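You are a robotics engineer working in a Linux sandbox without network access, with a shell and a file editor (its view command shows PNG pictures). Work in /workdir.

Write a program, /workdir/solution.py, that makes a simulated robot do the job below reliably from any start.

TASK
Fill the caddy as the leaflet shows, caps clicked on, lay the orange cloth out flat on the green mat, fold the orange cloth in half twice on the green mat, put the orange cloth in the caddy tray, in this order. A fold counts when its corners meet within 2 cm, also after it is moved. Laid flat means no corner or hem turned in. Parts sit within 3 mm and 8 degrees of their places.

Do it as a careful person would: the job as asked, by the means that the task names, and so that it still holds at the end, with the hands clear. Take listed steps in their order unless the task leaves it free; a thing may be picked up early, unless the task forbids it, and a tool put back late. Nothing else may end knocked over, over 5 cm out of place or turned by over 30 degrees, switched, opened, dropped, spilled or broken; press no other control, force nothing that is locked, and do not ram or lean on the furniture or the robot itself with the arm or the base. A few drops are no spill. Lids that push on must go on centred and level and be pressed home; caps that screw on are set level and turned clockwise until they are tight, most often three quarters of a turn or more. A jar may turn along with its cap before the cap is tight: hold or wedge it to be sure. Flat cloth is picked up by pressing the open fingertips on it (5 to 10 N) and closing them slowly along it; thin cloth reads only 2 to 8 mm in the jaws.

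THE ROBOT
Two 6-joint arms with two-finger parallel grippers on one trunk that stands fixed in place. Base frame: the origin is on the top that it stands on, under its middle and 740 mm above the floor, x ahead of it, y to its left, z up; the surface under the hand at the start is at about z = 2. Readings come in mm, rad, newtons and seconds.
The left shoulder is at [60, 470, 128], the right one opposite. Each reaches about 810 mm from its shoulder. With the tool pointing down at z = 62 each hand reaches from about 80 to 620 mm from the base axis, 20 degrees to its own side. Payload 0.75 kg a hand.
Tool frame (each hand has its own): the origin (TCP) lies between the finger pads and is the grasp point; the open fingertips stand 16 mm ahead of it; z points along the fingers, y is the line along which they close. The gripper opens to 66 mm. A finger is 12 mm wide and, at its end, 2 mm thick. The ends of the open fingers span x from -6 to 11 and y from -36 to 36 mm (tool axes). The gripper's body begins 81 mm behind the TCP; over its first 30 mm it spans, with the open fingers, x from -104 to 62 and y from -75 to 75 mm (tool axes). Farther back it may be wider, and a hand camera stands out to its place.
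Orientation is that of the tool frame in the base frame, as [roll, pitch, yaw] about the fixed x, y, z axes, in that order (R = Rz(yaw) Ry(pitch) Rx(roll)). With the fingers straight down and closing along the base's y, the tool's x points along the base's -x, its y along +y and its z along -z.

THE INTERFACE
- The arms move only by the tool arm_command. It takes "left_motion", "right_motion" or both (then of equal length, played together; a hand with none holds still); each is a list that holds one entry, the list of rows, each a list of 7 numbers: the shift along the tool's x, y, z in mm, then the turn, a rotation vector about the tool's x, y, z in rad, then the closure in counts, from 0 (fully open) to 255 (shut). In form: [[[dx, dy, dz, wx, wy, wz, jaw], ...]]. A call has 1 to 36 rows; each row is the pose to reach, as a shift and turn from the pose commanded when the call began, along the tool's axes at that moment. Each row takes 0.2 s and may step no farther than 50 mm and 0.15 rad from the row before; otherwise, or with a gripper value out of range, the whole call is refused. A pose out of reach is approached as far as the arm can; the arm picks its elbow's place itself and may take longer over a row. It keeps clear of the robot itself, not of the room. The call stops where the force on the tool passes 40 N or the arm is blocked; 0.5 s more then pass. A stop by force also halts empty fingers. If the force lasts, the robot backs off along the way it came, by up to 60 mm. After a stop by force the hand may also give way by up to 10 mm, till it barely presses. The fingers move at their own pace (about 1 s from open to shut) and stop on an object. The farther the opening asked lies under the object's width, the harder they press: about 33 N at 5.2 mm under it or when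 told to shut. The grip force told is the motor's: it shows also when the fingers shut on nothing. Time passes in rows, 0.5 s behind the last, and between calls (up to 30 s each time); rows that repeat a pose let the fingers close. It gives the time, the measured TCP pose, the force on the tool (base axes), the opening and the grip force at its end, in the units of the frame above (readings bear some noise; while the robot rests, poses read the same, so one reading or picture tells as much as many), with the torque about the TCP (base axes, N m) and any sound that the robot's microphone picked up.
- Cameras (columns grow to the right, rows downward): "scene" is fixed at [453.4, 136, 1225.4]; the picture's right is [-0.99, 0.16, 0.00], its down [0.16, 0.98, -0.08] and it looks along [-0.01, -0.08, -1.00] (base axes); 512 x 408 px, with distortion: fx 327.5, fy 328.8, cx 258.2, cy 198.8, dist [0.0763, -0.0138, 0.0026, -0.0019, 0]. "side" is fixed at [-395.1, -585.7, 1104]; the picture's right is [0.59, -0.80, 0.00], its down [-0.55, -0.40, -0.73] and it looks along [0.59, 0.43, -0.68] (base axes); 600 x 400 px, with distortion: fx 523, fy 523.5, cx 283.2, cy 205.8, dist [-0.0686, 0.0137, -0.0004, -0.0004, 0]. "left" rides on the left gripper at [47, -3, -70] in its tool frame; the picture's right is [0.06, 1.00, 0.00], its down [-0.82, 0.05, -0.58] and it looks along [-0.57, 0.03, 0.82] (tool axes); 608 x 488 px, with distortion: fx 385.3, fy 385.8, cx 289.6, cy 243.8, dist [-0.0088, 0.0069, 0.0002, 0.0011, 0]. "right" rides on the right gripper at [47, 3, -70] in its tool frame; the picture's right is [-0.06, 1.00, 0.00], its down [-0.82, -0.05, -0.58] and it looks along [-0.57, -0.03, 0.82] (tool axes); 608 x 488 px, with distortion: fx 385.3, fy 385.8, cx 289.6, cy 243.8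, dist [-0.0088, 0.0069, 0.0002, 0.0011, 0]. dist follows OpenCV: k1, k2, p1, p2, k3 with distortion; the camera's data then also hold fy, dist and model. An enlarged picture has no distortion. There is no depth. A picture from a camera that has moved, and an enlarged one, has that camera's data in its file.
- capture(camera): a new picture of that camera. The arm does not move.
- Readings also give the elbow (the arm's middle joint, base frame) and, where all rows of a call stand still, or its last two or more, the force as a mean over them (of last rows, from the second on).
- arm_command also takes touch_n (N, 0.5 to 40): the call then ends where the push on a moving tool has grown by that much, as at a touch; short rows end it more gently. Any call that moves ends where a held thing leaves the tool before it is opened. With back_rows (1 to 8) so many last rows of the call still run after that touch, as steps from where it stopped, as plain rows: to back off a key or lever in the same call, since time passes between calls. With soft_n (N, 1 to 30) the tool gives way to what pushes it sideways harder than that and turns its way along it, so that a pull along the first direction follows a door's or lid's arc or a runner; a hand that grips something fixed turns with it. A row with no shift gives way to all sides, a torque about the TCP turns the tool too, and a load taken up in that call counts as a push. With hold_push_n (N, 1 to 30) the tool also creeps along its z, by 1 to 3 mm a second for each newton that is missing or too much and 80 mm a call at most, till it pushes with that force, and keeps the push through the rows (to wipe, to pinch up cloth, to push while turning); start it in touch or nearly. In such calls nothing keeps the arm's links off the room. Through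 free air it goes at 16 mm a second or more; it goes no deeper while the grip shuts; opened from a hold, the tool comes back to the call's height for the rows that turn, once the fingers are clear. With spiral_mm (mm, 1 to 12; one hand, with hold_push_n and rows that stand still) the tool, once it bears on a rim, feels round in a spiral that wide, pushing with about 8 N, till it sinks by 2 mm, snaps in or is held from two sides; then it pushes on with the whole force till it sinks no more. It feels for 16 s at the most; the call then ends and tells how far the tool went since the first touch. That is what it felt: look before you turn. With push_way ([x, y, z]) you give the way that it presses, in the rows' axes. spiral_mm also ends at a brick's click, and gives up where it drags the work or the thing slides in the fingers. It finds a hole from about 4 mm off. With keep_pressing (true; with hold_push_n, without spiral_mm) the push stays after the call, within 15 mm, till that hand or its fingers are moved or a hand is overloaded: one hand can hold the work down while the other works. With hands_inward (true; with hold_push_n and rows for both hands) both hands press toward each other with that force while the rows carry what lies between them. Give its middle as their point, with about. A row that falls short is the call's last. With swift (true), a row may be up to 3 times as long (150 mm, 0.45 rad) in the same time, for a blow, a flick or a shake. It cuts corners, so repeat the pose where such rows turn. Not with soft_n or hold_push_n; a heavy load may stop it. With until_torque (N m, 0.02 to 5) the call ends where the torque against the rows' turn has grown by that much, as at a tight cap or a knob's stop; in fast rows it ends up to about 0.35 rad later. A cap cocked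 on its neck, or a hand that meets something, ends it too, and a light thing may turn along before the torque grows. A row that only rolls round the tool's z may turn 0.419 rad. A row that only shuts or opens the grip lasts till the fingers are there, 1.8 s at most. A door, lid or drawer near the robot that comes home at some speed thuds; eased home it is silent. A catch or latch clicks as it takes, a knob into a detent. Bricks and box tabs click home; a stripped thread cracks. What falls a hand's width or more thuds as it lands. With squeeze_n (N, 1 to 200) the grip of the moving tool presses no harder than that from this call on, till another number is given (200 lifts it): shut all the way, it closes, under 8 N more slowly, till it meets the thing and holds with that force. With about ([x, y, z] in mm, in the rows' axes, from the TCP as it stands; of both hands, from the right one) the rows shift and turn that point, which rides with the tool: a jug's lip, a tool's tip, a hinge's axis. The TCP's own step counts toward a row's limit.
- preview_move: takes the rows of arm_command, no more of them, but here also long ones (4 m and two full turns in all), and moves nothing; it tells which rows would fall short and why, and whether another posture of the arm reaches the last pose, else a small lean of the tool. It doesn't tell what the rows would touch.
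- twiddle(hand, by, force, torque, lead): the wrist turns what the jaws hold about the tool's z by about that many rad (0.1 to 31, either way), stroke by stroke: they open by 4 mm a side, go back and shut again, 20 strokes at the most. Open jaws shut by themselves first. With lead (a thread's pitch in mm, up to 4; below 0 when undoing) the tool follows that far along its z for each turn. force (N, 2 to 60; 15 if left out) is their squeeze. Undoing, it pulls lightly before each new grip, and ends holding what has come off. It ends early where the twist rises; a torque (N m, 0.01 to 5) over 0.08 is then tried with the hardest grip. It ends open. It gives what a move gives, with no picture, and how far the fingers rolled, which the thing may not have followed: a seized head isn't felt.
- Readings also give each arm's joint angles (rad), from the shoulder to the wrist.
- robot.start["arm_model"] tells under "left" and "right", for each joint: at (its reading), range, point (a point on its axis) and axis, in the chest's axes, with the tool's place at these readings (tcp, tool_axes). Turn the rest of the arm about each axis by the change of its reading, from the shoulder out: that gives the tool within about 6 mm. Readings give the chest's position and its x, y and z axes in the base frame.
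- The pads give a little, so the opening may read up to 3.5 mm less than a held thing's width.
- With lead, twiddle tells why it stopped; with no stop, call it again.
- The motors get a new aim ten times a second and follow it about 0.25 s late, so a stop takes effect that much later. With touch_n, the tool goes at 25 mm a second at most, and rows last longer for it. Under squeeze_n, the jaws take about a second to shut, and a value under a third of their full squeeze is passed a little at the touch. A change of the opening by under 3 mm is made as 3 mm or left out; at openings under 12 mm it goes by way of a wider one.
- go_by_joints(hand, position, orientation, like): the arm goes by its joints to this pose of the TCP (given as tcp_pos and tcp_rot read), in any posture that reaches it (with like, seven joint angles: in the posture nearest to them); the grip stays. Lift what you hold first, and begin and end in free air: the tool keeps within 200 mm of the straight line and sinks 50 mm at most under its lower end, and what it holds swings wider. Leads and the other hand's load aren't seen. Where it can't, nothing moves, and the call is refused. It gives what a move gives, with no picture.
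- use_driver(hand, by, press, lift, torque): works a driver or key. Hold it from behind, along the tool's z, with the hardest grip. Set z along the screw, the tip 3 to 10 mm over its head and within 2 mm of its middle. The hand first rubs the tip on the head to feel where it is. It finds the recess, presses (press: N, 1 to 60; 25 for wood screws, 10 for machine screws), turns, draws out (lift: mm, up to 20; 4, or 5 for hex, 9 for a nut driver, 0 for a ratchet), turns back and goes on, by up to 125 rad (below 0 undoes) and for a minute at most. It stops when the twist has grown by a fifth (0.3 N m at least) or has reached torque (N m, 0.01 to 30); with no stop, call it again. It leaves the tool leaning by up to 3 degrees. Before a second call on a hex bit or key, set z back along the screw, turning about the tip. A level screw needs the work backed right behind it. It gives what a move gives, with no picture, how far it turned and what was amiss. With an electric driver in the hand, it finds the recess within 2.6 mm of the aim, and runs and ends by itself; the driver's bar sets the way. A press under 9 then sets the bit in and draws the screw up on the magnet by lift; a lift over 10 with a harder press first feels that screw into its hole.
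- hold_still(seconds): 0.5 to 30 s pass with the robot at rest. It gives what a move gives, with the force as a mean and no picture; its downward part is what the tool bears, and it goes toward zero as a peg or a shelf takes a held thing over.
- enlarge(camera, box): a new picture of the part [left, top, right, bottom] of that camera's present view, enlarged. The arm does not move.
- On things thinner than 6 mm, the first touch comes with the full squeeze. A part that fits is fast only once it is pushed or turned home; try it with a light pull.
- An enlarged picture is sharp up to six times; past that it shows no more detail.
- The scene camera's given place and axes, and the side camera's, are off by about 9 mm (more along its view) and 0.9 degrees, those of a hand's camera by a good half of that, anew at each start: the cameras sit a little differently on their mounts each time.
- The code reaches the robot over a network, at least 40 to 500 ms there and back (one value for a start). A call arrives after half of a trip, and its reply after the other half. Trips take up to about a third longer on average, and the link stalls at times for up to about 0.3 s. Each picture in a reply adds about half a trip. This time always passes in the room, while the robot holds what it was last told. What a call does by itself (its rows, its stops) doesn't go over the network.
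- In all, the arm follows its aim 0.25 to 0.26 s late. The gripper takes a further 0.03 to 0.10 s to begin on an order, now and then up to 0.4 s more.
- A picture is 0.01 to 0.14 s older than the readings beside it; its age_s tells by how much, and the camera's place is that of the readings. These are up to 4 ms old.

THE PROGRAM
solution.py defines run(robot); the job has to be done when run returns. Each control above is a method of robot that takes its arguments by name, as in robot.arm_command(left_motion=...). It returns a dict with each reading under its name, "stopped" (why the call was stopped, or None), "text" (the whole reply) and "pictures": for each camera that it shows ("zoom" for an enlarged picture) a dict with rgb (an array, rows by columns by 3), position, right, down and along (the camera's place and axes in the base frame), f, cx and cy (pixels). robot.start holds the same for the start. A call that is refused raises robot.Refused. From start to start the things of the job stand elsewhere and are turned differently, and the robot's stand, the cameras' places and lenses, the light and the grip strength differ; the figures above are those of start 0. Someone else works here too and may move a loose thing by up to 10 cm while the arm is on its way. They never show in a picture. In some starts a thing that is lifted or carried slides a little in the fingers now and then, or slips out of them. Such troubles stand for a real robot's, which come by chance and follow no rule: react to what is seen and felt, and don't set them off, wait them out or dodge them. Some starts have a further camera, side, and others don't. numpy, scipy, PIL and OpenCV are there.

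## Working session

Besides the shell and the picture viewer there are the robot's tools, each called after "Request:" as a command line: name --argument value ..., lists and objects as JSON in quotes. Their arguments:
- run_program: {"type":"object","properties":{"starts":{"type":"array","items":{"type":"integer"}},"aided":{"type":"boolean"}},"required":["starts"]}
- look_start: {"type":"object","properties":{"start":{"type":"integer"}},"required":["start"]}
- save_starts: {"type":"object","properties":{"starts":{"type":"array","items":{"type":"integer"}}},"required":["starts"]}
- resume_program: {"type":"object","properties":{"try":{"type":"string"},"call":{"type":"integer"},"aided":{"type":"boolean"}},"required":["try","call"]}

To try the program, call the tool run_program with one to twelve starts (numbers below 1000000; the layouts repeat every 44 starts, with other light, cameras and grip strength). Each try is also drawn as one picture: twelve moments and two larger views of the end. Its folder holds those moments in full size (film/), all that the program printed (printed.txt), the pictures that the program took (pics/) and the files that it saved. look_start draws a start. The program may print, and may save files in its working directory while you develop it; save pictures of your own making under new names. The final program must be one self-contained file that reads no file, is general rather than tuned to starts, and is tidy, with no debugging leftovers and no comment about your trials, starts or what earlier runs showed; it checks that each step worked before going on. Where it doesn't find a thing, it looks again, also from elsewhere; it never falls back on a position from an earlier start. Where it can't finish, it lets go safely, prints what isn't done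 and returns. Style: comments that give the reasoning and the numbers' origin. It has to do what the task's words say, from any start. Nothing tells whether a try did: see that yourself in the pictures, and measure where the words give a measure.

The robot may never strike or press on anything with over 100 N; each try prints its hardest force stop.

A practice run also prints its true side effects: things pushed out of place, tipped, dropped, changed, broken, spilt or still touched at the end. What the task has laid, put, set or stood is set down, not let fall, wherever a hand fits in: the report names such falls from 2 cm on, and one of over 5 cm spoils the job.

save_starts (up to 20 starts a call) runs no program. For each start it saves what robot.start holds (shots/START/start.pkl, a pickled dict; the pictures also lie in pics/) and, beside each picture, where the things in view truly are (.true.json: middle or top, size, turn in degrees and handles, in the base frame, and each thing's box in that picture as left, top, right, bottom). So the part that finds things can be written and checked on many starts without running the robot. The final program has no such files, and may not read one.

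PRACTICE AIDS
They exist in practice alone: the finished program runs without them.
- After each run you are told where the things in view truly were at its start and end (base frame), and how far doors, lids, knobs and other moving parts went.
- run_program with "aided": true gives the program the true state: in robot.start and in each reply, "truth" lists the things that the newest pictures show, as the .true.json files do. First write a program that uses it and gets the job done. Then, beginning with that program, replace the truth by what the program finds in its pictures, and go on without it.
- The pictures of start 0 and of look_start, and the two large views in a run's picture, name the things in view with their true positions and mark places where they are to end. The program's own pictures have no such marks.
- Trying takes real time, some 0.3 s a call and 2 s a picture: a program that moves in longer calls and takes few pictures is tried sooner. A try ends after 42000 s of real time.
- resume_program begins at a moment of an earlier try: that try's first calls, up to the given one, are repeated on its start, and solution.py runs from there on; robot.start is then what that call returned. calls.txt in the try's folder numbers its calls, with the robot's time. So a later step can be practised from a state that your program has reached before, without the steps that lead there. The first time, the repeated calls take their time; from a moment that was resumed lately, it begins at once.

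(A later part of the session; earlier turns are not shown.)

Request:
run_program --starts '[0,4,16,29]' --aided true

```text
start 0: the program ran to its end; ended at 374 s after 310 calls; force stops 0; side effects: ck spray cap is still touched; picture: runs/034_start0/film.png
truly, at the start (base frame, mm): screen spray middle [521.0, 206.0, 45.0], turned 75.0 degrees; putty pot middle [591.0, 72.0, 22.0], turned -143.0 degrees; red dust brush middle [535.0, 291.0, 39.0], turned -65.0 degrees; yellow swab tube middle [617.0, 315.0, 35.0], turned 80.0 degrees; teal spray cap middle [651.0, 364.0, 13.0], turned 139.0 degrees; purple pot cap middle [592.0, 159.0, 5.0], turned -45.0 degrees; black tube cap middle [646.0, 234.0, 7.0], turned 14.0 degrees; orange cloth middle [360.0, -372.0, 21.0], its own corners [[334.0, -402.0, 1.0], [409.0, -458.0, 1.0], [375.0, -459.0, 14.0], [321.0, -250.0, 1.0]], 24% lying open; green mat top [374.0, -40.0, 2.0], turned -90.0 degrees; caddy tray top [306.0, 280.0, 4.0], turned -90.0 degrees; test charger middle [345.0, 795.0, 19.0], turned -90.0 degrees; yellow mended phone middle [467.0, 755.0, 77.0], turned -90.0 degrees; green mended phone middle [467.0, 675.0, 77.0], turned -90.0 degrees; blue mended phone middle [467.0, 835.0, 77.0], turned -90.0 degrees; charging lead plug middle [282.0, 602.0, 4.0], turned 0.0 degrees; charging lead plug middle [324.0, 602.0, 4.0], turned 0.0 degrees
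truly, at the end (base frame, mm): screen spray middle [428.0, 349.0, 49.0], turned 74.0 degrees; putty pot middle [428.0, 296.0, 26.0], turned -152.0 degrees; red dust brush middle [535.0, 291.0, 39.0], turned -65.0 degrees; yellow swab tube middle [429.0, 210.0, 39.0], turned 63.0 degrees; teal spray cap middle [434.0, 347.0, 94.0], turned 177.0 degrees; purple pot cap middle [592.0, 159.0, 5.0], turned -45.0 degrees; black tube cap middle [646.0, 234.0, 7.0], turned 14.0 degrees; orange cloth middle [360.0, -372.0, 21.0], its own corners [[334.0, -402.0, 1.0], [409.0, -458.0, 1.0], [375.0, -459.0, 14.0], [321.0, -250.0, 1.0]], 24% lying open; green mat top [374.0, -40.0, 2.0], turned -90.0 degrees; caddy tray top [301.0, 279.0, 4.0], turned -89.0 degrees; care caddy middle [332.0, 280.0, 12.0], turned -89.0 degrees; white charging lead middle [381.0, 494.0, 2.0]; white charging lead middle [303.0, 494.0, 2.0]; black mended phone middle [467.0, 595.0, 77.0], turned -90.0 degrees; white charging lead middle [225.0, 494.0, 2.0]; charging lead plug middle [402.0, 602.0, 4.0], turned 0.0 degrees

start 4: the program ran to its end; ended at 202 s after 127 calls; force stops 0; side effects: none; picture: runs/034_start4/film.png
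truly, at the start (base frame, mm): screen spray middle [591.0, 235.0, 45.0], turned 178.0 degrees; putty pot middle [669.0, 275.0, 22.0], turned -3.0 degrees; red dust brush middle [560.0, 317.0, 39.0], turned -81.0 degrees; yellow swab tube middle [461.0, 411.0, 35.0], turned 150.0 degrees; teal spray cap middle [656.0, -19.0, 13.0], turned -50.0 degrees; purple pot cap middle [680.0, 442.0, 5.0], turned -62.0 degrees; black tube cap middle [689.0, 157.0, 7.0], turned 75.0 degrees; orange cloth middle [283.0, -396.0, 15.0], its own corners [[262.0, -416.0, 1.0], [351.0, -465.0, 1.0], [293.0, -464.0, 33.0], [276.0, -298.0, 1.0]], 21% lying open; green mat top [374.0, -40.0, 2.0], turned -90.0 degrees; caddy tray top [306.0, 280.0, 4.0], turned -90.0 degrees; yellow mended phone middle [467.0, 755.0, 77.0], turned -90.0 degrees; green mended phone middle [467.0, 675.0, 77.0], turned -90.0 degrees; test charger middle [345.0, 795.0, 19.0], turned -90.0 degrees; blue mended phone middle [467.0, 835.0, 77.0], turned -90.0 degrees; black mended phone middle [467.0, 595.0, 77.0], turned -90.0 degrees; charging lead plug middle [324.0, 602.0, 4.0], turned 0.0 degrees
truly, at the end (base frame, mm): screen spray middle [434.0, 346.0, 49.0], turned -176.0 degrees; putty pot middle [433.0, 293.0, 26.0], turned 35.0 degrees; red dust brush middle [560.0, 317.0, 39.0], turned -81.0 degrees; yellow swab tube middle [432.0, 207.0, 39.0], turned 123.0 degrees; teal spray cap middle [656.0, -19.0, 13.0], turned -50.0 degrees; purple pot cap middle [680.0, 442.0, 5.0], turned -62.0 degrees; black tube cap middle [689.0, 157.0, 7.0], turned 75.0 degrees; orange cloth middle [283.0, -396.0, 15.0], its own corners [[262.0, -416.0, 1.0], [351.0, -465.0, 1.0], [293.0, -464.0, 33.0], [276.0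, -298.0, 1.0]], 21% lying open; green mat top [374.0, -40.0, 2.0], turned -90.0 degrees; caddy tray top [306.0, 280.0, 4.0], turned -90.0 degrees; caddy leaflet middle [646.0, -285.0, 133.0], turned -90.0 degrees; care caddy middle [337.0, 279.0, 12.0], turned -90.0 degrees

start 16: the program ran to its end; ended at 457 s after 359 calls; force stops 1, the hardest at 40 N; side effects: ck pot lid is still touched; picture: runs/034_start16/film.png
truly, at the start (base frame, mm): screen spray middle [448.0, 431.0, 45.0], turned 86.0 degrees; putty pot middle [663.0, 89.0, 22.0], turned 98.0 degrees; red dust brush middle [613.0, 228.0, 39.0], turned -67.0 degrees; yellow swab tube middle [588.0, 101.0, 35.0], turned -71.0 degrees; teal spray cap middle [518.0, 399.0, 13.0], turned 5.0 degrees; purple pot cap middle [534.0, 261.0, 5.0], turned 170.0 degrees; black tube cap middle [702.0, 144.0, 7.0], turned -6.0 degrees; orange cloth middle [346.0, -385.0, 18.0], its own corners [[315.0, -386.0, 1.0], [342.0, -494.0, 1.0], [292.0, -417.0, 37.0], [409.0, -309.0, 1.0]], 23% lying open; green mat top [374.0, -40.0, 2.0], turned -90.0 degrees; caddy tray top [306.0, 280.0, 4.0], turned -90.0 degrees; care caddy middle [337.0, 280.0, 12.0], turned -90.0 degrees; white charging lead middle [303.0, 494.0, 2.0]; white charging lead middle [225.0, 494.0, 2.0]; white charging lead middle [381.0, 494.0, 2.0]; caddy leaflet middle [642.0, -276.0, 133.0], turned -92.0 degrees
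truly, at the end (base frame, mm): screen spray middle [433.0, 348.0, 49.0], turned 73.0 degrees; putty pot middle [432.0, 296.0, 26.0], turned 71.0 degrees; red dust brush middle [613.0, 228.0, 39.0], turned -67.0 degrees; yellow swab tube middle [433.0, 210.0, 39.0], turned -70.0 degrees; teal spray cap middle [434.0, 348.0, 85.0], turned -7.0 degrees; purple pot cap middle [440.0, 290.0, 59.0], turned 146.0 degrees; black tube cap middle [702.0, 144.0, 7.0], turned -6.0 degrees; orange cloth middle [346.0, -385.0, 18.0], its own corners [[315.0, -386.0, 1.0], [342.0, -494.0, 1.0], [292.0, -417.0, 37.0], [409.0, -309.0, 1.0]], 23% lying open; green mat top [374.0, -40.0, 2.0], turned -90.0 degrees; caddy tray top [305.0, 280.0, 4.0], turned -90.0 degrees; care caddy middle [336.0, 281.0, 12.0], turned -90.0 degrees; white charging lead middle [381.0, 494.0, 2.0]; white charging lead middle [303.0, 494.0, 2.0]; white charging lead middle [225.0, 494.0, 2.0]; black mended phone middle [467.0, 595.0, 77.0], turned -90.0 degrees; charging lead plug middle [402.0, 602.0, 4.0], turned 0.0 degrees

start 29: the program ran to its end; ended at 467 s after 369 calls; force stops 0; side effects: none; picture: runs/034_start29/film.png
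truly, at the start (base frame, mm): screen spray middle [554.0, 343.0, 45.0], turned -24.0 degrees; putty pot middle [561.0, 200.0, 22.0], turned 46.0 degrees; red dust brush middle [641.0, 221.0, 39.0], turned -122.0 degrees; yellow swab tube middle [607.0, 331.0, 35.0], turned -126.0 degrees; teal spray cap middle [536.0, 421.0, 13.0], turned 81.0 degrees; purple pot cap middle [691.0, 248.0, 5.0], turned -107.0 degrees; black tube cap middle [680.0, 28.0, 7.0], turned 172.0 degrees; orange cloth middle [306.0, -405.0, 24.0], its own corners [[266.0, -430.0, 1.0], [336.0, -493.0, 1.0], [286.0, -484.0, 23.0], [306.0, -311.0, 5.0]], 18% lying open; green mat top [374.0, -40.0, 2.0], turned -90.0 degrees; caddy tray top [306.0, 280.0, 4.0], turned -90.0 degrees; test charger middle [345.0, 795.0, 19.0], turned -90.0 degrees; yellow mended phone middle [467.0, 755.0, 77.0], turned -90.0 degrees; green mended phone middle [467.0, 675.0, 77.0], turned -90.0 degrees; blue mended phone middle [467.0, 835.0, 77.0], turned -90.0 degrees; charging lead plug middle [282.0, 602.0, 4.0], turned 0.0 degrees; charging lead plug middle [324.0, 602.0, 4.0], turned 0.0 degrees
truly, at the end (base frame, mm): screen spray middle [434.0, 350.0, 49.0], turned -27.0 degrees; putty pot middle [432.0, 295.0, 26.0], turned 26.0 degrees; red dust brush middle [432.0, 247.0, 43.0], turned -164.0 degrees; yellow swab tube middle [433.0, 210.0, 39.0], turned -147.0 degrees; teal spray cap middle [434.0, 350.0, 85.0], turned 59.0 degrees; purple pot cap middle [432.0, 295.0, 45.0], turned -151.0 degrees; black tube cap middle [433.0, 210.0, 73.0], turned -167.0 degrees; orange cloth middle [306.0, -405.0, 24.0], its own corners [[266.0, -430.0, 1.0], [336.0, -493.0, 1.0], [286.0, -484.0, 23.0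], [306.0, -311.0, 5.0]], 18% lying open; green mat top [374.0, -40.0, 2.0], turned -90.0 degrees; caddy tray top [306.0, 282.0, 4.0], turned -90.0 degrees; care caddy middle [337.0, 282.0, 12.0], turned -90.0 degrees; white charging lead middle [225.0, 494.0, 2.0]; white charging lead middle [303.0, 494.0, 2.0]; caddy leaflet middle [646.0, -285.0, 133.0], turned -90.0 degrees; white charging lead middle [381.0, 494.0, 2.0]; black mended phone middle [467.0, 595.0, 77.0], turned -90.0 degrees
```

```bash
cd /workdir; cat src/e_caddy.py
```

```text
# ---------------------------------------------------------------------------
# Filling the caddy.  The left hand does it all: the leaflet stands in the right one's way.
# ---------------------------------------------------------------------------

LEANS = np.r_[np.arange(0, 0.8, 0.05), np.arange(0.8, 1.07, 0.025)]
# A part that had to be taken with more lean than this is stood down and taken anew from above.
MOST_LEAN = 0.42
# Free spots for that, in the mat's axes: near enough for upright fingers, far enough for leaning ones.
STAGES = [(60, 160), (100, 160), (20, 160), (100, 100), (20, 100), (60, 40), (170, 300), (170, 380)]
# Views of the table as (point in the mat's axes, spin); the first two cover where the parts stand.
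TABLE_VIEWS = [((200, 440), 0), ((220, 170), 0), ((240, 300), 0.5), ((130, 60), -0.4), ((60, 470), 0.4),
               ((0, 200), 0), ((0, -60), 0)]
# The wells leave 0.6 mm of play.  If a part doesn't sink in where it is seen to fit, it is tried
# this far off, first along the camera's line of sight, where the pictures tell least.
NUDGES = 0.7 * np.array([(0, 0), (0, 0), (1, 0), (-1, 0), (0, 1), (0, -1), (2, 0), (-2, 0),
                         (1, 1), (-1, -1), (1, -1), (-1, 1)])


class Way:
    """Poses from the cruising height down to a hold, and the least room that they leave."""

    def __init__(self, poses, heading, lean, gap):
        self.poses, self.heading, self.lean, self.gap = poses, heading, lean, gap


class CaddyWork:
    def __init__(self, rig):
        self.rig, self.arm, self.parts = rig, rig.left, make_parts()
        # The part in the fingers, and its foot and axis in the tool's axes.
        self.load = self.hold = None

    def note(self, *a):
        pass

    # Planning.

    def gap(self, poses, width, skip, load=None):
        """The least room that the hand, and the points of its load, have at these poses."""
        fingers = finger_points(width)
        own = np.vstack([HAND_BODY, fingers, LINE_OF_SIGHT] + ([] if load is None else [load]))
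        points = np.array([place + own @ axes.T for place, axes in poses])
        hand = points[:, :len(HAND_BODY) + len(fingers)].reshape(-1, 3)
        every = points.reshape(-1, 3)
        gaps = [room_gap(self.rig.mat, every), 4 + points[:, :len(HAND_BODY), 2].min(),
                4 + box_gap(self.rig.caddy.own(hand), np.r_[-CADDY_HALF, 0], np.r_[CADDY_HALF, CADDY_TOP]).min()]
        return min(gaps + [part_gap(part, every) for part in self.parts if part.foot is not None and part not in skip])

    def way_in(self, pose, heading, lean, part, foot, upright):
        """The best of a few ways down to this pose."""
        load, best = (part.skin((foot, Z)) - pose[0]) @ pose[1], None
        # Far out, the hand has to come up as it draws back, or the wrist would straighten.
        for slant, easing in [(0, 0)] if upright or lean == 0 else [(0.8, 0), (0.4, 0), (0.8, 0.5), (0.4, 0.5), (0, 0)]:
            back = (CRUISE - foot[2]) * (Z - slant * np.tan(lean) * level(heading))
            poses = [tip_pose(pose[0] + pose[1] @ TIP + share * back,
                              turn(np.cross(Z, level(heading)) * easing * lean * share) @ pose[1])
                     for share in np.linspace(1, 0, 7)]
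            if all(self.arm.reaches(poses[k], elbow) for k, elbow in ((0, 0.5), (2, 0.42), (4, 0.36), (5, 0.36))):
                way = Way(poses, heading, lean, self.gap(poses, part.opening, [part, part.on] if upright else [part], load))
                best = way if best is None or way.gap > best.gap else best
                if best.gap > 6:
                    break
        return best

    def best_way(self, part, foot, leans, upright=False):
        """The way to hold a part at `foot` that leaves room, leans little and strains the arm least."""
        own, best = self.arm.heading(foot), (-np.inf, None)
        for lean in leans:
            if best[0] > 10 - 20 * lean:
                break
            for aside in np.arange(-7, 8) * np.pi / 8 if lean < 0.25 else np.arange(-5, 6) * 0.2:
                heading = own + aside
                pose = self.held_pose(foot, heading, lean) if self.load else grip_pose(part, foot, heading, lean)
                q = pose and self.arm.joints_for(pose)
                if q is None or q[2] < 0.36 or q[4] < 0.25 or np.abs(q[[3, 5]]).max() > 2.7:
                    continue
                way = self.way_in(pose, heading, lean, part, foot, upright)
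                if way and way.gap > 0:
                    worth = (min(way.gap, 10) + 3 * min(way.gap - 4, 0) - 20 * lean - 0.8 * abs(aside)
                             - 30 * max(0.7 - q[2], 0))
                    best = max(best, (worth, way), key=lambda entry: entry[0])
        return best[1]

    def held_pose(self, foot, heading, lean):
        """The tool's pose that stands the load upright on `foot`."""
        axes = tool_axes(heading, lean)
        tilt = np.cross(axes @ self.hold[1], Z)
        axes = turn(unit(tilt) * np.arccos(np.clip(Z @ axes @ self.hold[1], -1, 1))) @ axes
        return foot - axes @ self.hold[0], axes

    def load_pose(self, pose=None):
        place, axes = pose or self.arm.pose
        return place + axes @ self.hold[0], axes @ self.hold[1]

    def travel(self, pose, jaw=None):
        """Swings to a pose at the cruising height or above; by way of home, if that leaves more room."""
        rig, arm = self.rig, self.arm
        poses = [arm.truly(q) for q in np.linspace(arm.q, rig.rows_for(arm, [pose])[0], 9)]
        load = self.load.skin(self.hold) if self.load else None
        room = [self.gap(some, FULL_WIDTH, [self.load], load) for some in (poses[1:-1], poses[::8])]
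        if room[0] < min(6, room[1] - 2):
            rig.swing({arm: rig.home(arm)})
        rig.swing({arm: pose}, jaws=None if jaw is None else {arm: jaw})

    # Looking.

    def cover(self, camera, skip=(), pose=None):
        """Labels with -1 on the fingers, their load and the parts whose places are known."""
        cover = finger_cover(camera, pose or self.arm.pose, self.arm.width)
        for part in self.parts:
            if part is self.load:
                part.draw(cover, camera, False, self.load_pose(pose))
            elif part.foot is not None and part not in skip:
                part.draw(cover, camera, False)
        return cover

    def table_spots(self):
        """Every 2 mm of the table and the mat in front of the left arm on which a part can stand."""
        own = np.stack(np.meshgrid(np.arange(-200, 368, 2.0), np.arange(-240, 585, 2.0), [0.0]), -1).reshape(-1, 3)
        own[:, 2] = MAT_TOP * np.all(np.abs(own[:, :2]) < MAT_HALF, 1)
        spots = self.rig.mat.world(own[(own[:, 0] < 165) | (own[:, 1] > -20)])
        return spots[np.any(np.abs(self.rig.caddy.own(spots)[:, :2]) > CADDY_HALF + 5, 1)]

    def overlook(self, point, spin=0.0, distance=430.0):
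        rig, arm = self.rig, self.arm
        views = (rig.view_of(arm, point, 0, lean, spin, distance, 0.25) for lean in np.arange(0, 1.01, 0.1))
        view = next((view for view in views if arm.reaches(view, 0.6)), None)
        if view:
            self.travel(view)
        return rig.look(arm)

    def find_parts(self):
        """Finds all the parts that are still to be put in, since any of them may have been moved."""
        wanted = [part for part in self.parts if not part.done and part is not self.load]
        views, spots = [], self.table_spots()
        for part in wanted:
            part.foot = None
        for point, spin in TABLE_VIEWS:
            camera = self.overlook(self.rig.mat.world([*point, 20]), spin)
            views.append((camera, self.cover(camera)))
            # The big, many-coloured ones go first, so that their bits aren't taken for small ones.
            for part in sorted(wanted, key=lambda part: (part.on is not None, -part.radius)) * (len(views) > 1):
                if part.foot is None:
                    part.foot = find_standing(part, views, spots)
                    for camera, cover in views * (part.foot is not None):
                        part.draw(cover, camera, False)
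            if all(part.foot is not None for part in wanted):
                break
        self.note("found", None)

    def spot(self, part, camera, reach):
        """Refines where a standing part is; False if the picture doesn't show it there."""
        cover = self.cover(camera, [other for other in self.parts if other.foot is not None and
                                    length(other.foot - camera.position) >= length(part.foot - camera.position)])
        fit = PartFit(camera, part, (part.foot, Z), np.diag([reach, reach, 0.6, 0.004, 0.004, 0]), cover, reach)
        self.note("spot", part, fit, camera)
        if fit.good:
            part.foot = fit.pose[0]
        return fit.good

    def check_load(self, camera):
        """Measures how the load sits in the fingers: where it was, or else where it has slid to."""
        place, axes = self.arm.pose
        fits = []
        for shifts, tilts, reach in (([1, 0.5, 0.4], [0.01, 0.015, 0], 1.5), ([5, 1, 5], [0.03, 0.15, 0], 6)):
            spread = np.zeros((6, 6))
            spread[:3, :3], spread[3:, 3:] = axes * shifts, axes * tilts
            fits.append(PartFit(camera, self.load, self.load_pose(), spread, np.zeros(camera.rgb.shape[:2], int), reach))
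        fit = fits[1] if fits[1].share > fits[0].share + 0.12 else fits[0]
        self.note("load", self.load, fit, camera, fits)
        if fit.share < 0.3:
            raise Setback("the %s is not seen in the fingers" % self.load.name)
        self.hold = ((fit.pose[0] - place) @ axes, fit.pose[1] @ axes)

    def find_caddy(self):
        """Finds the caddy anew, wherever it has been pushed, and with it what it holds."""
        rig = self.rig
        for spin in (0, 0.6, -0.6):
            camera = self.overlook(rig.caddy.world([0, 0, 10]), spin, 450)
            for guess in (rig.caddy, find_caddy(camera)):
                caddy = guess and Caddy(guess.place)
                if caddy:
                    caddy.empty = rig.caddy.empty
                    seen = Sighting(camera, [caddy], 0.06, 15, self.cover(camera) < 0)
                    if seen.good:
                        # The camera's pose is known, so whatever it seems to be off by is the caddy's doing.
                        carry = camera.axes @ seen.camera.axes.T
                        middle = camera.position + carry @ (at_height(seen.places, CADDY_TOP) - seen.camera.position)
                        self.shift_caddy(np.r_[middle[:2], seen.places[2] + turn_of(carry)[2]])
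                        return
        raise Trouble("the caddy was not found again")

    def shift_caddy(self, place):
        caddy = self.rig.caddy
        for part in self.parts:
            if part.done:
                part.foot = caddy.world(caddy.own(part.foot), place)
        caddy.place = place

    # Handling.

    def pick(self, part):
        """Takes a standing part and lifts it; returns the way that it took."""
        rig, arm = self.rig, self.arm
        way = self.best_way(part, part.foot, LEANS)
        if way is None:
            raise Trouble("the hand cannot get at the " + part.name)
        self.note("pick", part, way)
        self.travel(way.poses[0], jaw_for(part.opening))
        # The first look is from as far up the way as shows the whole part.
        k = next((k for k in (3, 4) if arm.lens.placed(*arm.eye(way.poses[k])).sees(part.skin((part.foot, Z)), 8).all()), 5)
        rig.move({arm: way.poses[1:k + 1]})
        planned, ground = part.foot, part.foot[2]
        for _ in range(4):
            if not self.spot(part, rig.picture(arm), 4) or length(part.foot - planned) > 12:
                rig.move({arm: way.poses[k::-1]})
                part.foot = None
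                raise Setback("the %s is not where it was" % part.name)
            part.foot[2] = ground + np.clip(part.foot[2] - ground, -1.5, 1.5)
            poses = [(place + part.foot - planned, axes) for place, axes in way.poses]
            if k == 6 and length(arm.pose[0] - poses[6][0]) < 2:
                break
            rig.move({arm: poses[min(k + 1, 5):6] + [raised(poses[6], 2)]}, speed=100)
            rig.move({arm: poses[6:]}, free=False)
            k = 6
        place, axes = arm.pose
        self.hold = ((part.foot - place) @ axes * [1, 0, 1], Z @ axes)
        rig.stay({arm: SHUT})
        # The pads give, so a held thing reads up to 3.5 mm too narrow.
        if not -4.5 < arm.width - 2 * part.radius + 1 * (part.on is None) < 2:
            rig.stay({arm: jaw_for(part.opening)})
            rig.move({arm: poses[5::-1]})
            part.foot = None
            raise Setback("the fingers missed the " + part.name)
        self.load, part.foot = part, None
        rig.move({arm: [raised(poses[6], 4)] + poses[5::-1]}, speed=130)
        self.check_load(rig.picture(arm))
        return way

    def let_go(self, way):
        """Opens the fingers, leaves the load where it stands and draws back along the way."""
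        rig, arm, part = self.rig, self.arm, self.load
        part.foot, self.load = self.load_pose()[0], None
        rig.stay({arm: jaw_for(part.opening - 4)})
        aside = (arm.pose[0] - way.poses[6][0]) * [1, 1, 0]
        arm.target = None
        rig.move({arm: [(place + aside, axes) for place, axes in way.poses[4::-2]]}, speed=130, free=False)
        if not arm.aim_known:
            rig.fix_aim(arm)

    def stage(self, lean):
        """Stands the load down where upright fingers can take it."""
        rig, arm, part = self.rig, self.arm, self.load
        spots = []
        for own in STAGES:
            foot = rig.mat.world([*own, MAT_TOP * (own[1] < MAT_HALF[1])])
            way = self.best_way(part, foot, [lean])
            if way:
                room = self.gap([grip_pose(part, foot, arm.heading(foot), 0)], part.opening, [])
                spots.append((min(way.gap, room, 6), foot, way))
                if spots[-1][0] == 6:
                    break
        if not spots:
            raise Trouble("there is no free spot to stand the %s on" % part.name)
        _, foot, way = max(spots, key=lambda spot: spot[0])
        self.travel(way.poses[0])
        rig.move({arm: way.poses[1:6]}, speed=130)
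        self.check_load(rig.picture(arm))
        end = self.held_pose(foot, way.heading, lean)
        rig.move({arm: [raised(end, 6)]}, speed=60)
        rig.move({arm: [raised(end, -2.5)]}, speed=30, free=False)
        self.let_go(way)
        part.foot[2] = foot[2]

    def seat_of(self, part):
        """Where the part's foot is to end, and how far above that it first meets the well or its holder."""
        if part.well:
            return at_height(self.rig.caddy.well(part.well), CADDY_FLOOR), CADDY_TOP - CADDY_FLOOR
        return part.on.foot + part.seat * Z, part.depth

    def sight_seat(self, part, way):
        """Looks past the load at its well or holder from close by, so that the arm's errors cancel."""
        rig, arm = self.rig, self.arm
        seat, depth = self.seat_of(part)
        marks = (part.on.around(np.array([[0.5], [0.75]]) * part.on.height, part.on.radius, np.arange(0, 6.2, 0.4))[0].reshape(-1, 3)
                 if part.on else round_edge(seat + depth * Z, part.radius + 3, BRIGHTER)[:, :3])
        top, best = seat + (max(depth, part.on.height - part.seat if part.on else 0) + 12) * Z, (-np.inf, way.poses[0])
        for offset in itertools.product((-20, 0, 20), (-48, -32, -16, 0, 16, 32, 48), (0, 20, 50)):
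            pose = self.held_pose(top + turn(Z * way.heading) @ offset, way.heading, way.lean)
            camera = arm.lens.placed(*arm.eye(pose))
            clear = sample(self.cover(camera, [part.on], pose), camera.project(marks), 0) == 0
            worth = (camera.sees(marks, 8) & clear).mean() - length(offset) / 200
            if worth > best[0] and arm.reaches(pose) and self.gap([pose], arm.width, [], part.skin(self.hold)) > 6:
                best = (worth, pose)
        pose = best[1]
        rig.move({arm: [(at_height(pose[0], max(pose[0][2], arm.pose[0][2])), pose[1]), pose]}, speed=130)
        camera = rig.picture(arm)
        self.check_load(camera)
        if part.on:
            return self.spot(part.on, camera, 3)
        well = find_well(camera, rig.caddy.well(part.well), WELLS[part.well][2], self.cover(camera))
        self.note("well", part, well, camera)
        if well is not None:
            self.shift_caddy(rig.caddy.place + well - rig.caddy.well(part.well))
        return well is not None

    def enter(self, part, way):
        """Lowers the load till it has sunk into its well or onto its holder; False if it never does."""
        rig, arm = self.rig, self.arm
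        seat, depth = self.seat_of(part)
        over = self.held_pose(seat + (depth + 24) * Z, way.heading, way.lean)
        height = max(over[0][2], arm.pose[0][2])
        rig.move({arm: [(at_height(arm.pose[0], height), over[1]), (at_height(over[0], height), over[1]), over]}, speed=120)
        bias, gain = np.zeros(3), 0.9
        for along, across in NUDGES:
            mouth = seat + depth * Z + along * level(way.heading) + across * level(way.heading + np.pi / 2)
            for _ in range(4):
                self.check_load(rig.ease_in(arm, self.held_pose(mouth + 3.5 * Z - bias, way.heading, way.lean)))
                miss = self.load_pose()[0] - mouth - 3.5 * Z
                bias, gain = bias + gain * miss, 0.5
                self.note("hover", part, self.load_pose()[0] - mouth)
                if length(miss[:2]) < 0.45:
                    break
            # The soft joints keep the push to some 10 N if the load lands on the rim.
            rig.ease_on(arm, np.clip(3.5 + miss[2], 0, 8) + 4.5)
            rig.picture(arm)
            self.note("peck", part, self.load_pose()[0] - mouth)
            if self.load_pose()[0][2] < mouth[2] - 2.5:
                return True
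        return False

    def press_home(self, part):
        """Presses on the cap with the shut fingertips, till it is heard to snap on."""
        rig, arm = self.rig, self.arm
        top = part.foot + part.height * Z
        pose = tip_pose(top, tool_axes(arm.heading(top)))
        rig.move({arm: [(at_height(pose[0], arm.pose[0][2]), pose[1])]}, jaws={arm: SHUT})
        rig.move({arm: [raised(pose, 20), raised(pose, 7)]}, speed=100)
        rig.settle([arm], 1.2, 2)
        for force in (20, 30, 30):
            reply = rig.stay({arm: SHUT}, rows=8, hold_push_n=force, push_way=(arm.sinking_way() @ arm.aim[1]).tolist())
            self.note("press", part, force, reply, arm.pose[0] - pose[0])
            if "snap" in rig.heard[-1]:
                break
        rig.move({arm: [raised(arm.pose, 20), tip_pose(at_height(top, CRUISE + 15), pose[1])]}, speed=130, free=False)
        rig.fix_aim(arm)

    def put_in(self, part, lean):
        """Carries the load to its place in the caddy and leaves it there."""
        rig, arm = self.rig, self.arm
        rig.heard.clear()
        for _ in range(3):
            way = self.best_way(part, self.seat_of(part)[0], [lean], upright=True)
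            if way is None:
                raise Setback("there is no room for the hand at the %s's place" % part.name)
            self.note("put", part, way)
            self.travel(way.poses[0])
            if not self.sight_seat(part, way):
                rig.rise([arm], way.poses[0][0][2])
                self.find_caddy()
            elif self.enter(part, way):
                break
            else:
                rig.rise([arm], way.poses[0][0][2])
        else:
            raise Setback("the %s does not go into its place" % part.name)
        seat = self.seat_of(part)[0]
        rig.ease_on(arm, max(1, self.load_pose()[0][2] - seat[2] + 2.5))
        self.note("in", part, self.load_pose()[0] - seat)
        self.let_go(way)
        part.foot, part.done = seat, True
        rig.caddy.empty.discard(part.well)
        if part.on and not any("snap" in sound for sound in rig.heard):
            self.press_home(part)

    def fill(self):
        self.find_parts()
        for part in self.parts:
            for _ in range(5):
                try:
                    if part.foot is None:
                        self.find_parts()
                    if part.foot is None:
                        raise Trouble("the %s was not found" % part.name)
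                    way = self.pick(part)
                    if way.lean > MOST_LEAN:
                        self.stage(way.lean)
                        continue
                    self.put_in(part, way.lean)
                    break
                except Setback as setback:
                    self.note("setback", part, setback)
                    if self.load:
                        raise
            else:
                raise Trouble("the %s could not be put in" % part.name)
```

```bash
cd /workdir; cat cl.py; python3 cl.py 034 all | cut -c1-200 | head -90
```

```text
# compact caddy log: python3 cl.py RUN [starts] [-v]
import sys,re,glob
for d in sorted(glob.glob(f'runs/{sys.argv[1]}_start*'),key=lambda d:int(d.split('start')[1])):
    if len(sys.argv)>2 and sys.argv[2]!='all' and d.split('start')[1] not in sys.argv[2].split(','): continue
    out=[]; line=''; sh=lambda v:','.join(f'{float(x):.1f}'.replace('0.','.') if abs(float(x))<1 else f'{float(x):.1f}' for x in v.split())
    for l in open(d+'/out.txt'):
        l=l.strip(); v=re.findall(r'\[([-0-9. e+]+)\]',l); n=(re.match(r'#(\d+)',l) or [0,''])[1]
        if ' PICK ' in l or ' PUT ' in l:
            m=re.search(r'(PICK|PUT) (\w{3}).*lean (\S+)',l)
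            if m[1]=='PICK': out.append(line); line=f'#{n} {m[2]} {m[3]}'
            else: line+=f' PUT#{n}'
        elif ' hover ' in l: line+=f' h{sh(v[0])}' if '-v' in sys.argv else ' h%.1f'%sum(float(x)**2 for x in v[0].split()[:2])**.5
        elif ' peck ' in l: line+=f' P[{sh(v[0])}]'
        elif ' press ' in l: line+=' pr'+('S' if 'snap' in l else '')+f'[{sh(v[0])}|{sh(v[1]) if len(v)>2 else ""}]'
        elif ' well ' in l: line+=f' w[{sh(v[0])[:-3] if v else None}]'
        elif ' spot ' in l and n:
            if 'PUT#' in line or float(l.split()[-1])<.5: line+=f' s[{sh(v[0])}]'+l.split()[-2]+'/'+l.split()[-1][1:]
        elif ' load ' in l:
            mv=[float(x) for x in v[0].split()]; ti=[float(x) for x in v[1].split()]
            if max(map(abs,mv))>.7 or max(map(abs,ti))>1.5: line+=f' L[{sh(v[0])}|{sh(v[1])}]'
        elif re.search('setback|TEXT|SOUND (?!snap)|Trouble:|Setback:|Error|^END|refound',l): line+=' <'+re.sub(r't=\S+ ','',l)[:150]+'>'
        elif ' found ' in l: line+=' found'+str([x for x in eval(l[l.index('['):].replace('nan','-1')) if x[1] is None or x[1]>3] or '')
    print('==',d[5:]); print('\n'.join(out+[line]).strip())
== 034_start0
found
#39 SPR 0.00 L[-.8,.2,-.4|.3,.2] PUT#48 L[.1,.1,4.6|.0,-.1] w[-.4,.2] h2.3 h0.2 P[-.6,-.4,-4.0]
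#61 PUT 0.45 L[-.3,.3,-.7|-.1,.1]
#80 PUT 0.00 PUT#97 w[.5,-.2] h1.5 h0.2 P[.0,-.3,-5.2]
#110 SWA 0.10 L[-1.1,-.1,-.6|.5,.6] PUT#119 w[.1,-.0] h2.7 h0.8 h0.8 h0.5 P[.6,-.9,-3.7]
#136 TEA 0.20 L[-.8,.3,-2.5|.0,-.1] PUT#145 s[.2,-.8,-.6]185/.85 L[.0,.0,-.5|2.0,-.2] h2.1 h1.1 L[-.1,.1,-.4|2.7,.3] h0.3 P[2.9,-.6,1.2] h0.9 h0.4 P[3.4,-.7,.9] h0.7 h0.2 P[3.0,-1.1,1.2] h0.5 h0.3 P[2
== 034_start4
found
#39 SPR 0.15 L[1.2,.1,-.4|-.3,.1] PUT#56 w[.1,-.2] h2.6 h0.2 P[.4,-.6,-2.8]
#69 PUT 0.40 L[-1.1,.2,-.5|.1,.2] PUT#81 w[.3,-.2] h1.5 h1.9 h1.3 h0.6 P[-.5,-.3,-3.6]
#98 SWA 0.00 PUT#107 w[-.5,-.7] h4.0 h2.5 h1.4 h0.8 P[-.2,.2,-5.6]
#124 TEA 1.05 <#127 setback teal cap the left hand cannot reach [660. -16.  32.]> <<run_path>.Trouble: the hand cannot get at the teal cap>
== 034_start16
found
#45 SPR 0.00 PUT#54 w[.3,.1] h1.3 h2.0 h1.2 h0.7 P[.4,.1,-4.3]
#71 PUT 0.70 L[-2.2,.3,-1.3|-.0,.0]
#90 PUT 0.00 L[.3,.1,-1.4|-.1,.1] PUT#102 w[-.3,-.0] h3.8 h0.4 P[.5,-.1,-5.4]
#115 SWA 0.40 L[-.6,.6,-2.4|.0,-.8] PUT#132 L[.2,-.0,-1.1|.4,.0] w[.6,-.2] h0.7 h0.2 P[.4,-.2,-4.5]
#145 TEA 0.00 L[-.3,.1,-1.5|.5,-.1] PUT#154 s[-.5,.1,-.3]184/.82 h1.3 h0.6 h0.7 h0.7 P[-.6,-.1,-4.3] prS[-5.6,1.5,-.4|-1.0,.0,67.5]
#177 PUR 0.00 L[-.6,.1,-2.3|1.9,.2] PUT#189 s[2.5,1.0,-.1]262/.70 h0.6 h0.3 P[.6,-1.4,2.1] h0.5 h0.7 h0.4 P[.8,-1.5,2.4] h0.9 h0.6 h0.2 P[.6,-1.2,2.3] h1.1 h0.8 h0.6 h0.4 P[.9,-1.0,2.6] h0.4 P[.4,-.6,
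== 034_start29
found
#39 SPR 0.00 L[-1.5,.2,-2.8|.6,.1] PUT#48 w[.2,.2] h1.7 h3.3 h1.2 h1.7 P[.6,.3,-3.6]
#65 PUT 0.05 L[.2,.3,-2.2|-.1,.0] PUT#74 w[.4,-.2] h3.1 h1.1 h0.7 h1.3 P[.6,-1.2,-4.2]
#91 SWA 0.10 PUT#108 w[-.4,-.4] h0.5 h1.1 h0.6 h0.2 P[.0,-.9,-4.3]
#125 TEA 0.00 L[2.4,.2,-.1|.2,.2] PUT#142 s[.6,.5,.2]185/.82 L[.4,-.1,-1.3|-2.4,2.1] h4.7 L[-.2,-.0,-.8|2.2,-.3] h1.3 h1.9 h1.1 P[.0,-1.2,-1.2] L[-.2,-.0,-.1|2.7,-.1] h0.6 h2.0 h1.7 h1.0 P[.4,-1.2,-1.
#204 PUR 0.55 L[-2.8,.2,1.7|.6,.8]
#228 PUR 0.00 L[2.0,.3,-2.3|.2,-.3] PUT#243 s[-.0,.4,.1]262/.76 h1.2 h2.8 h1.4 h0.7 P[.3,-.1,-2.6] prS[-4.2,1.5,1.2|.0,.0,36.1]
#267 BLA 0.93 L[.4,.4,-.1|-2.4,-.0]
#291 BLA 0.00 PUT#306 s[-1.4,2.2,.3]144/.75 h0.1 P[-.6,-1.1,-5.6] prS[-1.4,-1.6,-.2|-1.0,-.0,62.0]
#323 BRU 0.30 L[-.8,.3,-3.0|.6,.1] PUT#340 w[-.3,2.0] h2.0 h1.8 h0.9 h1.1 P[2.0,-1.7,.1] L[1.6,-.2,-.7|-3.2,.4] h2.3 h1.0 h2.5 h1.2 P[-.8,-.3,-4.8] <END [331.2 286.6  -0. ] [('spr', [1.0, -1.0, -0.0],
```

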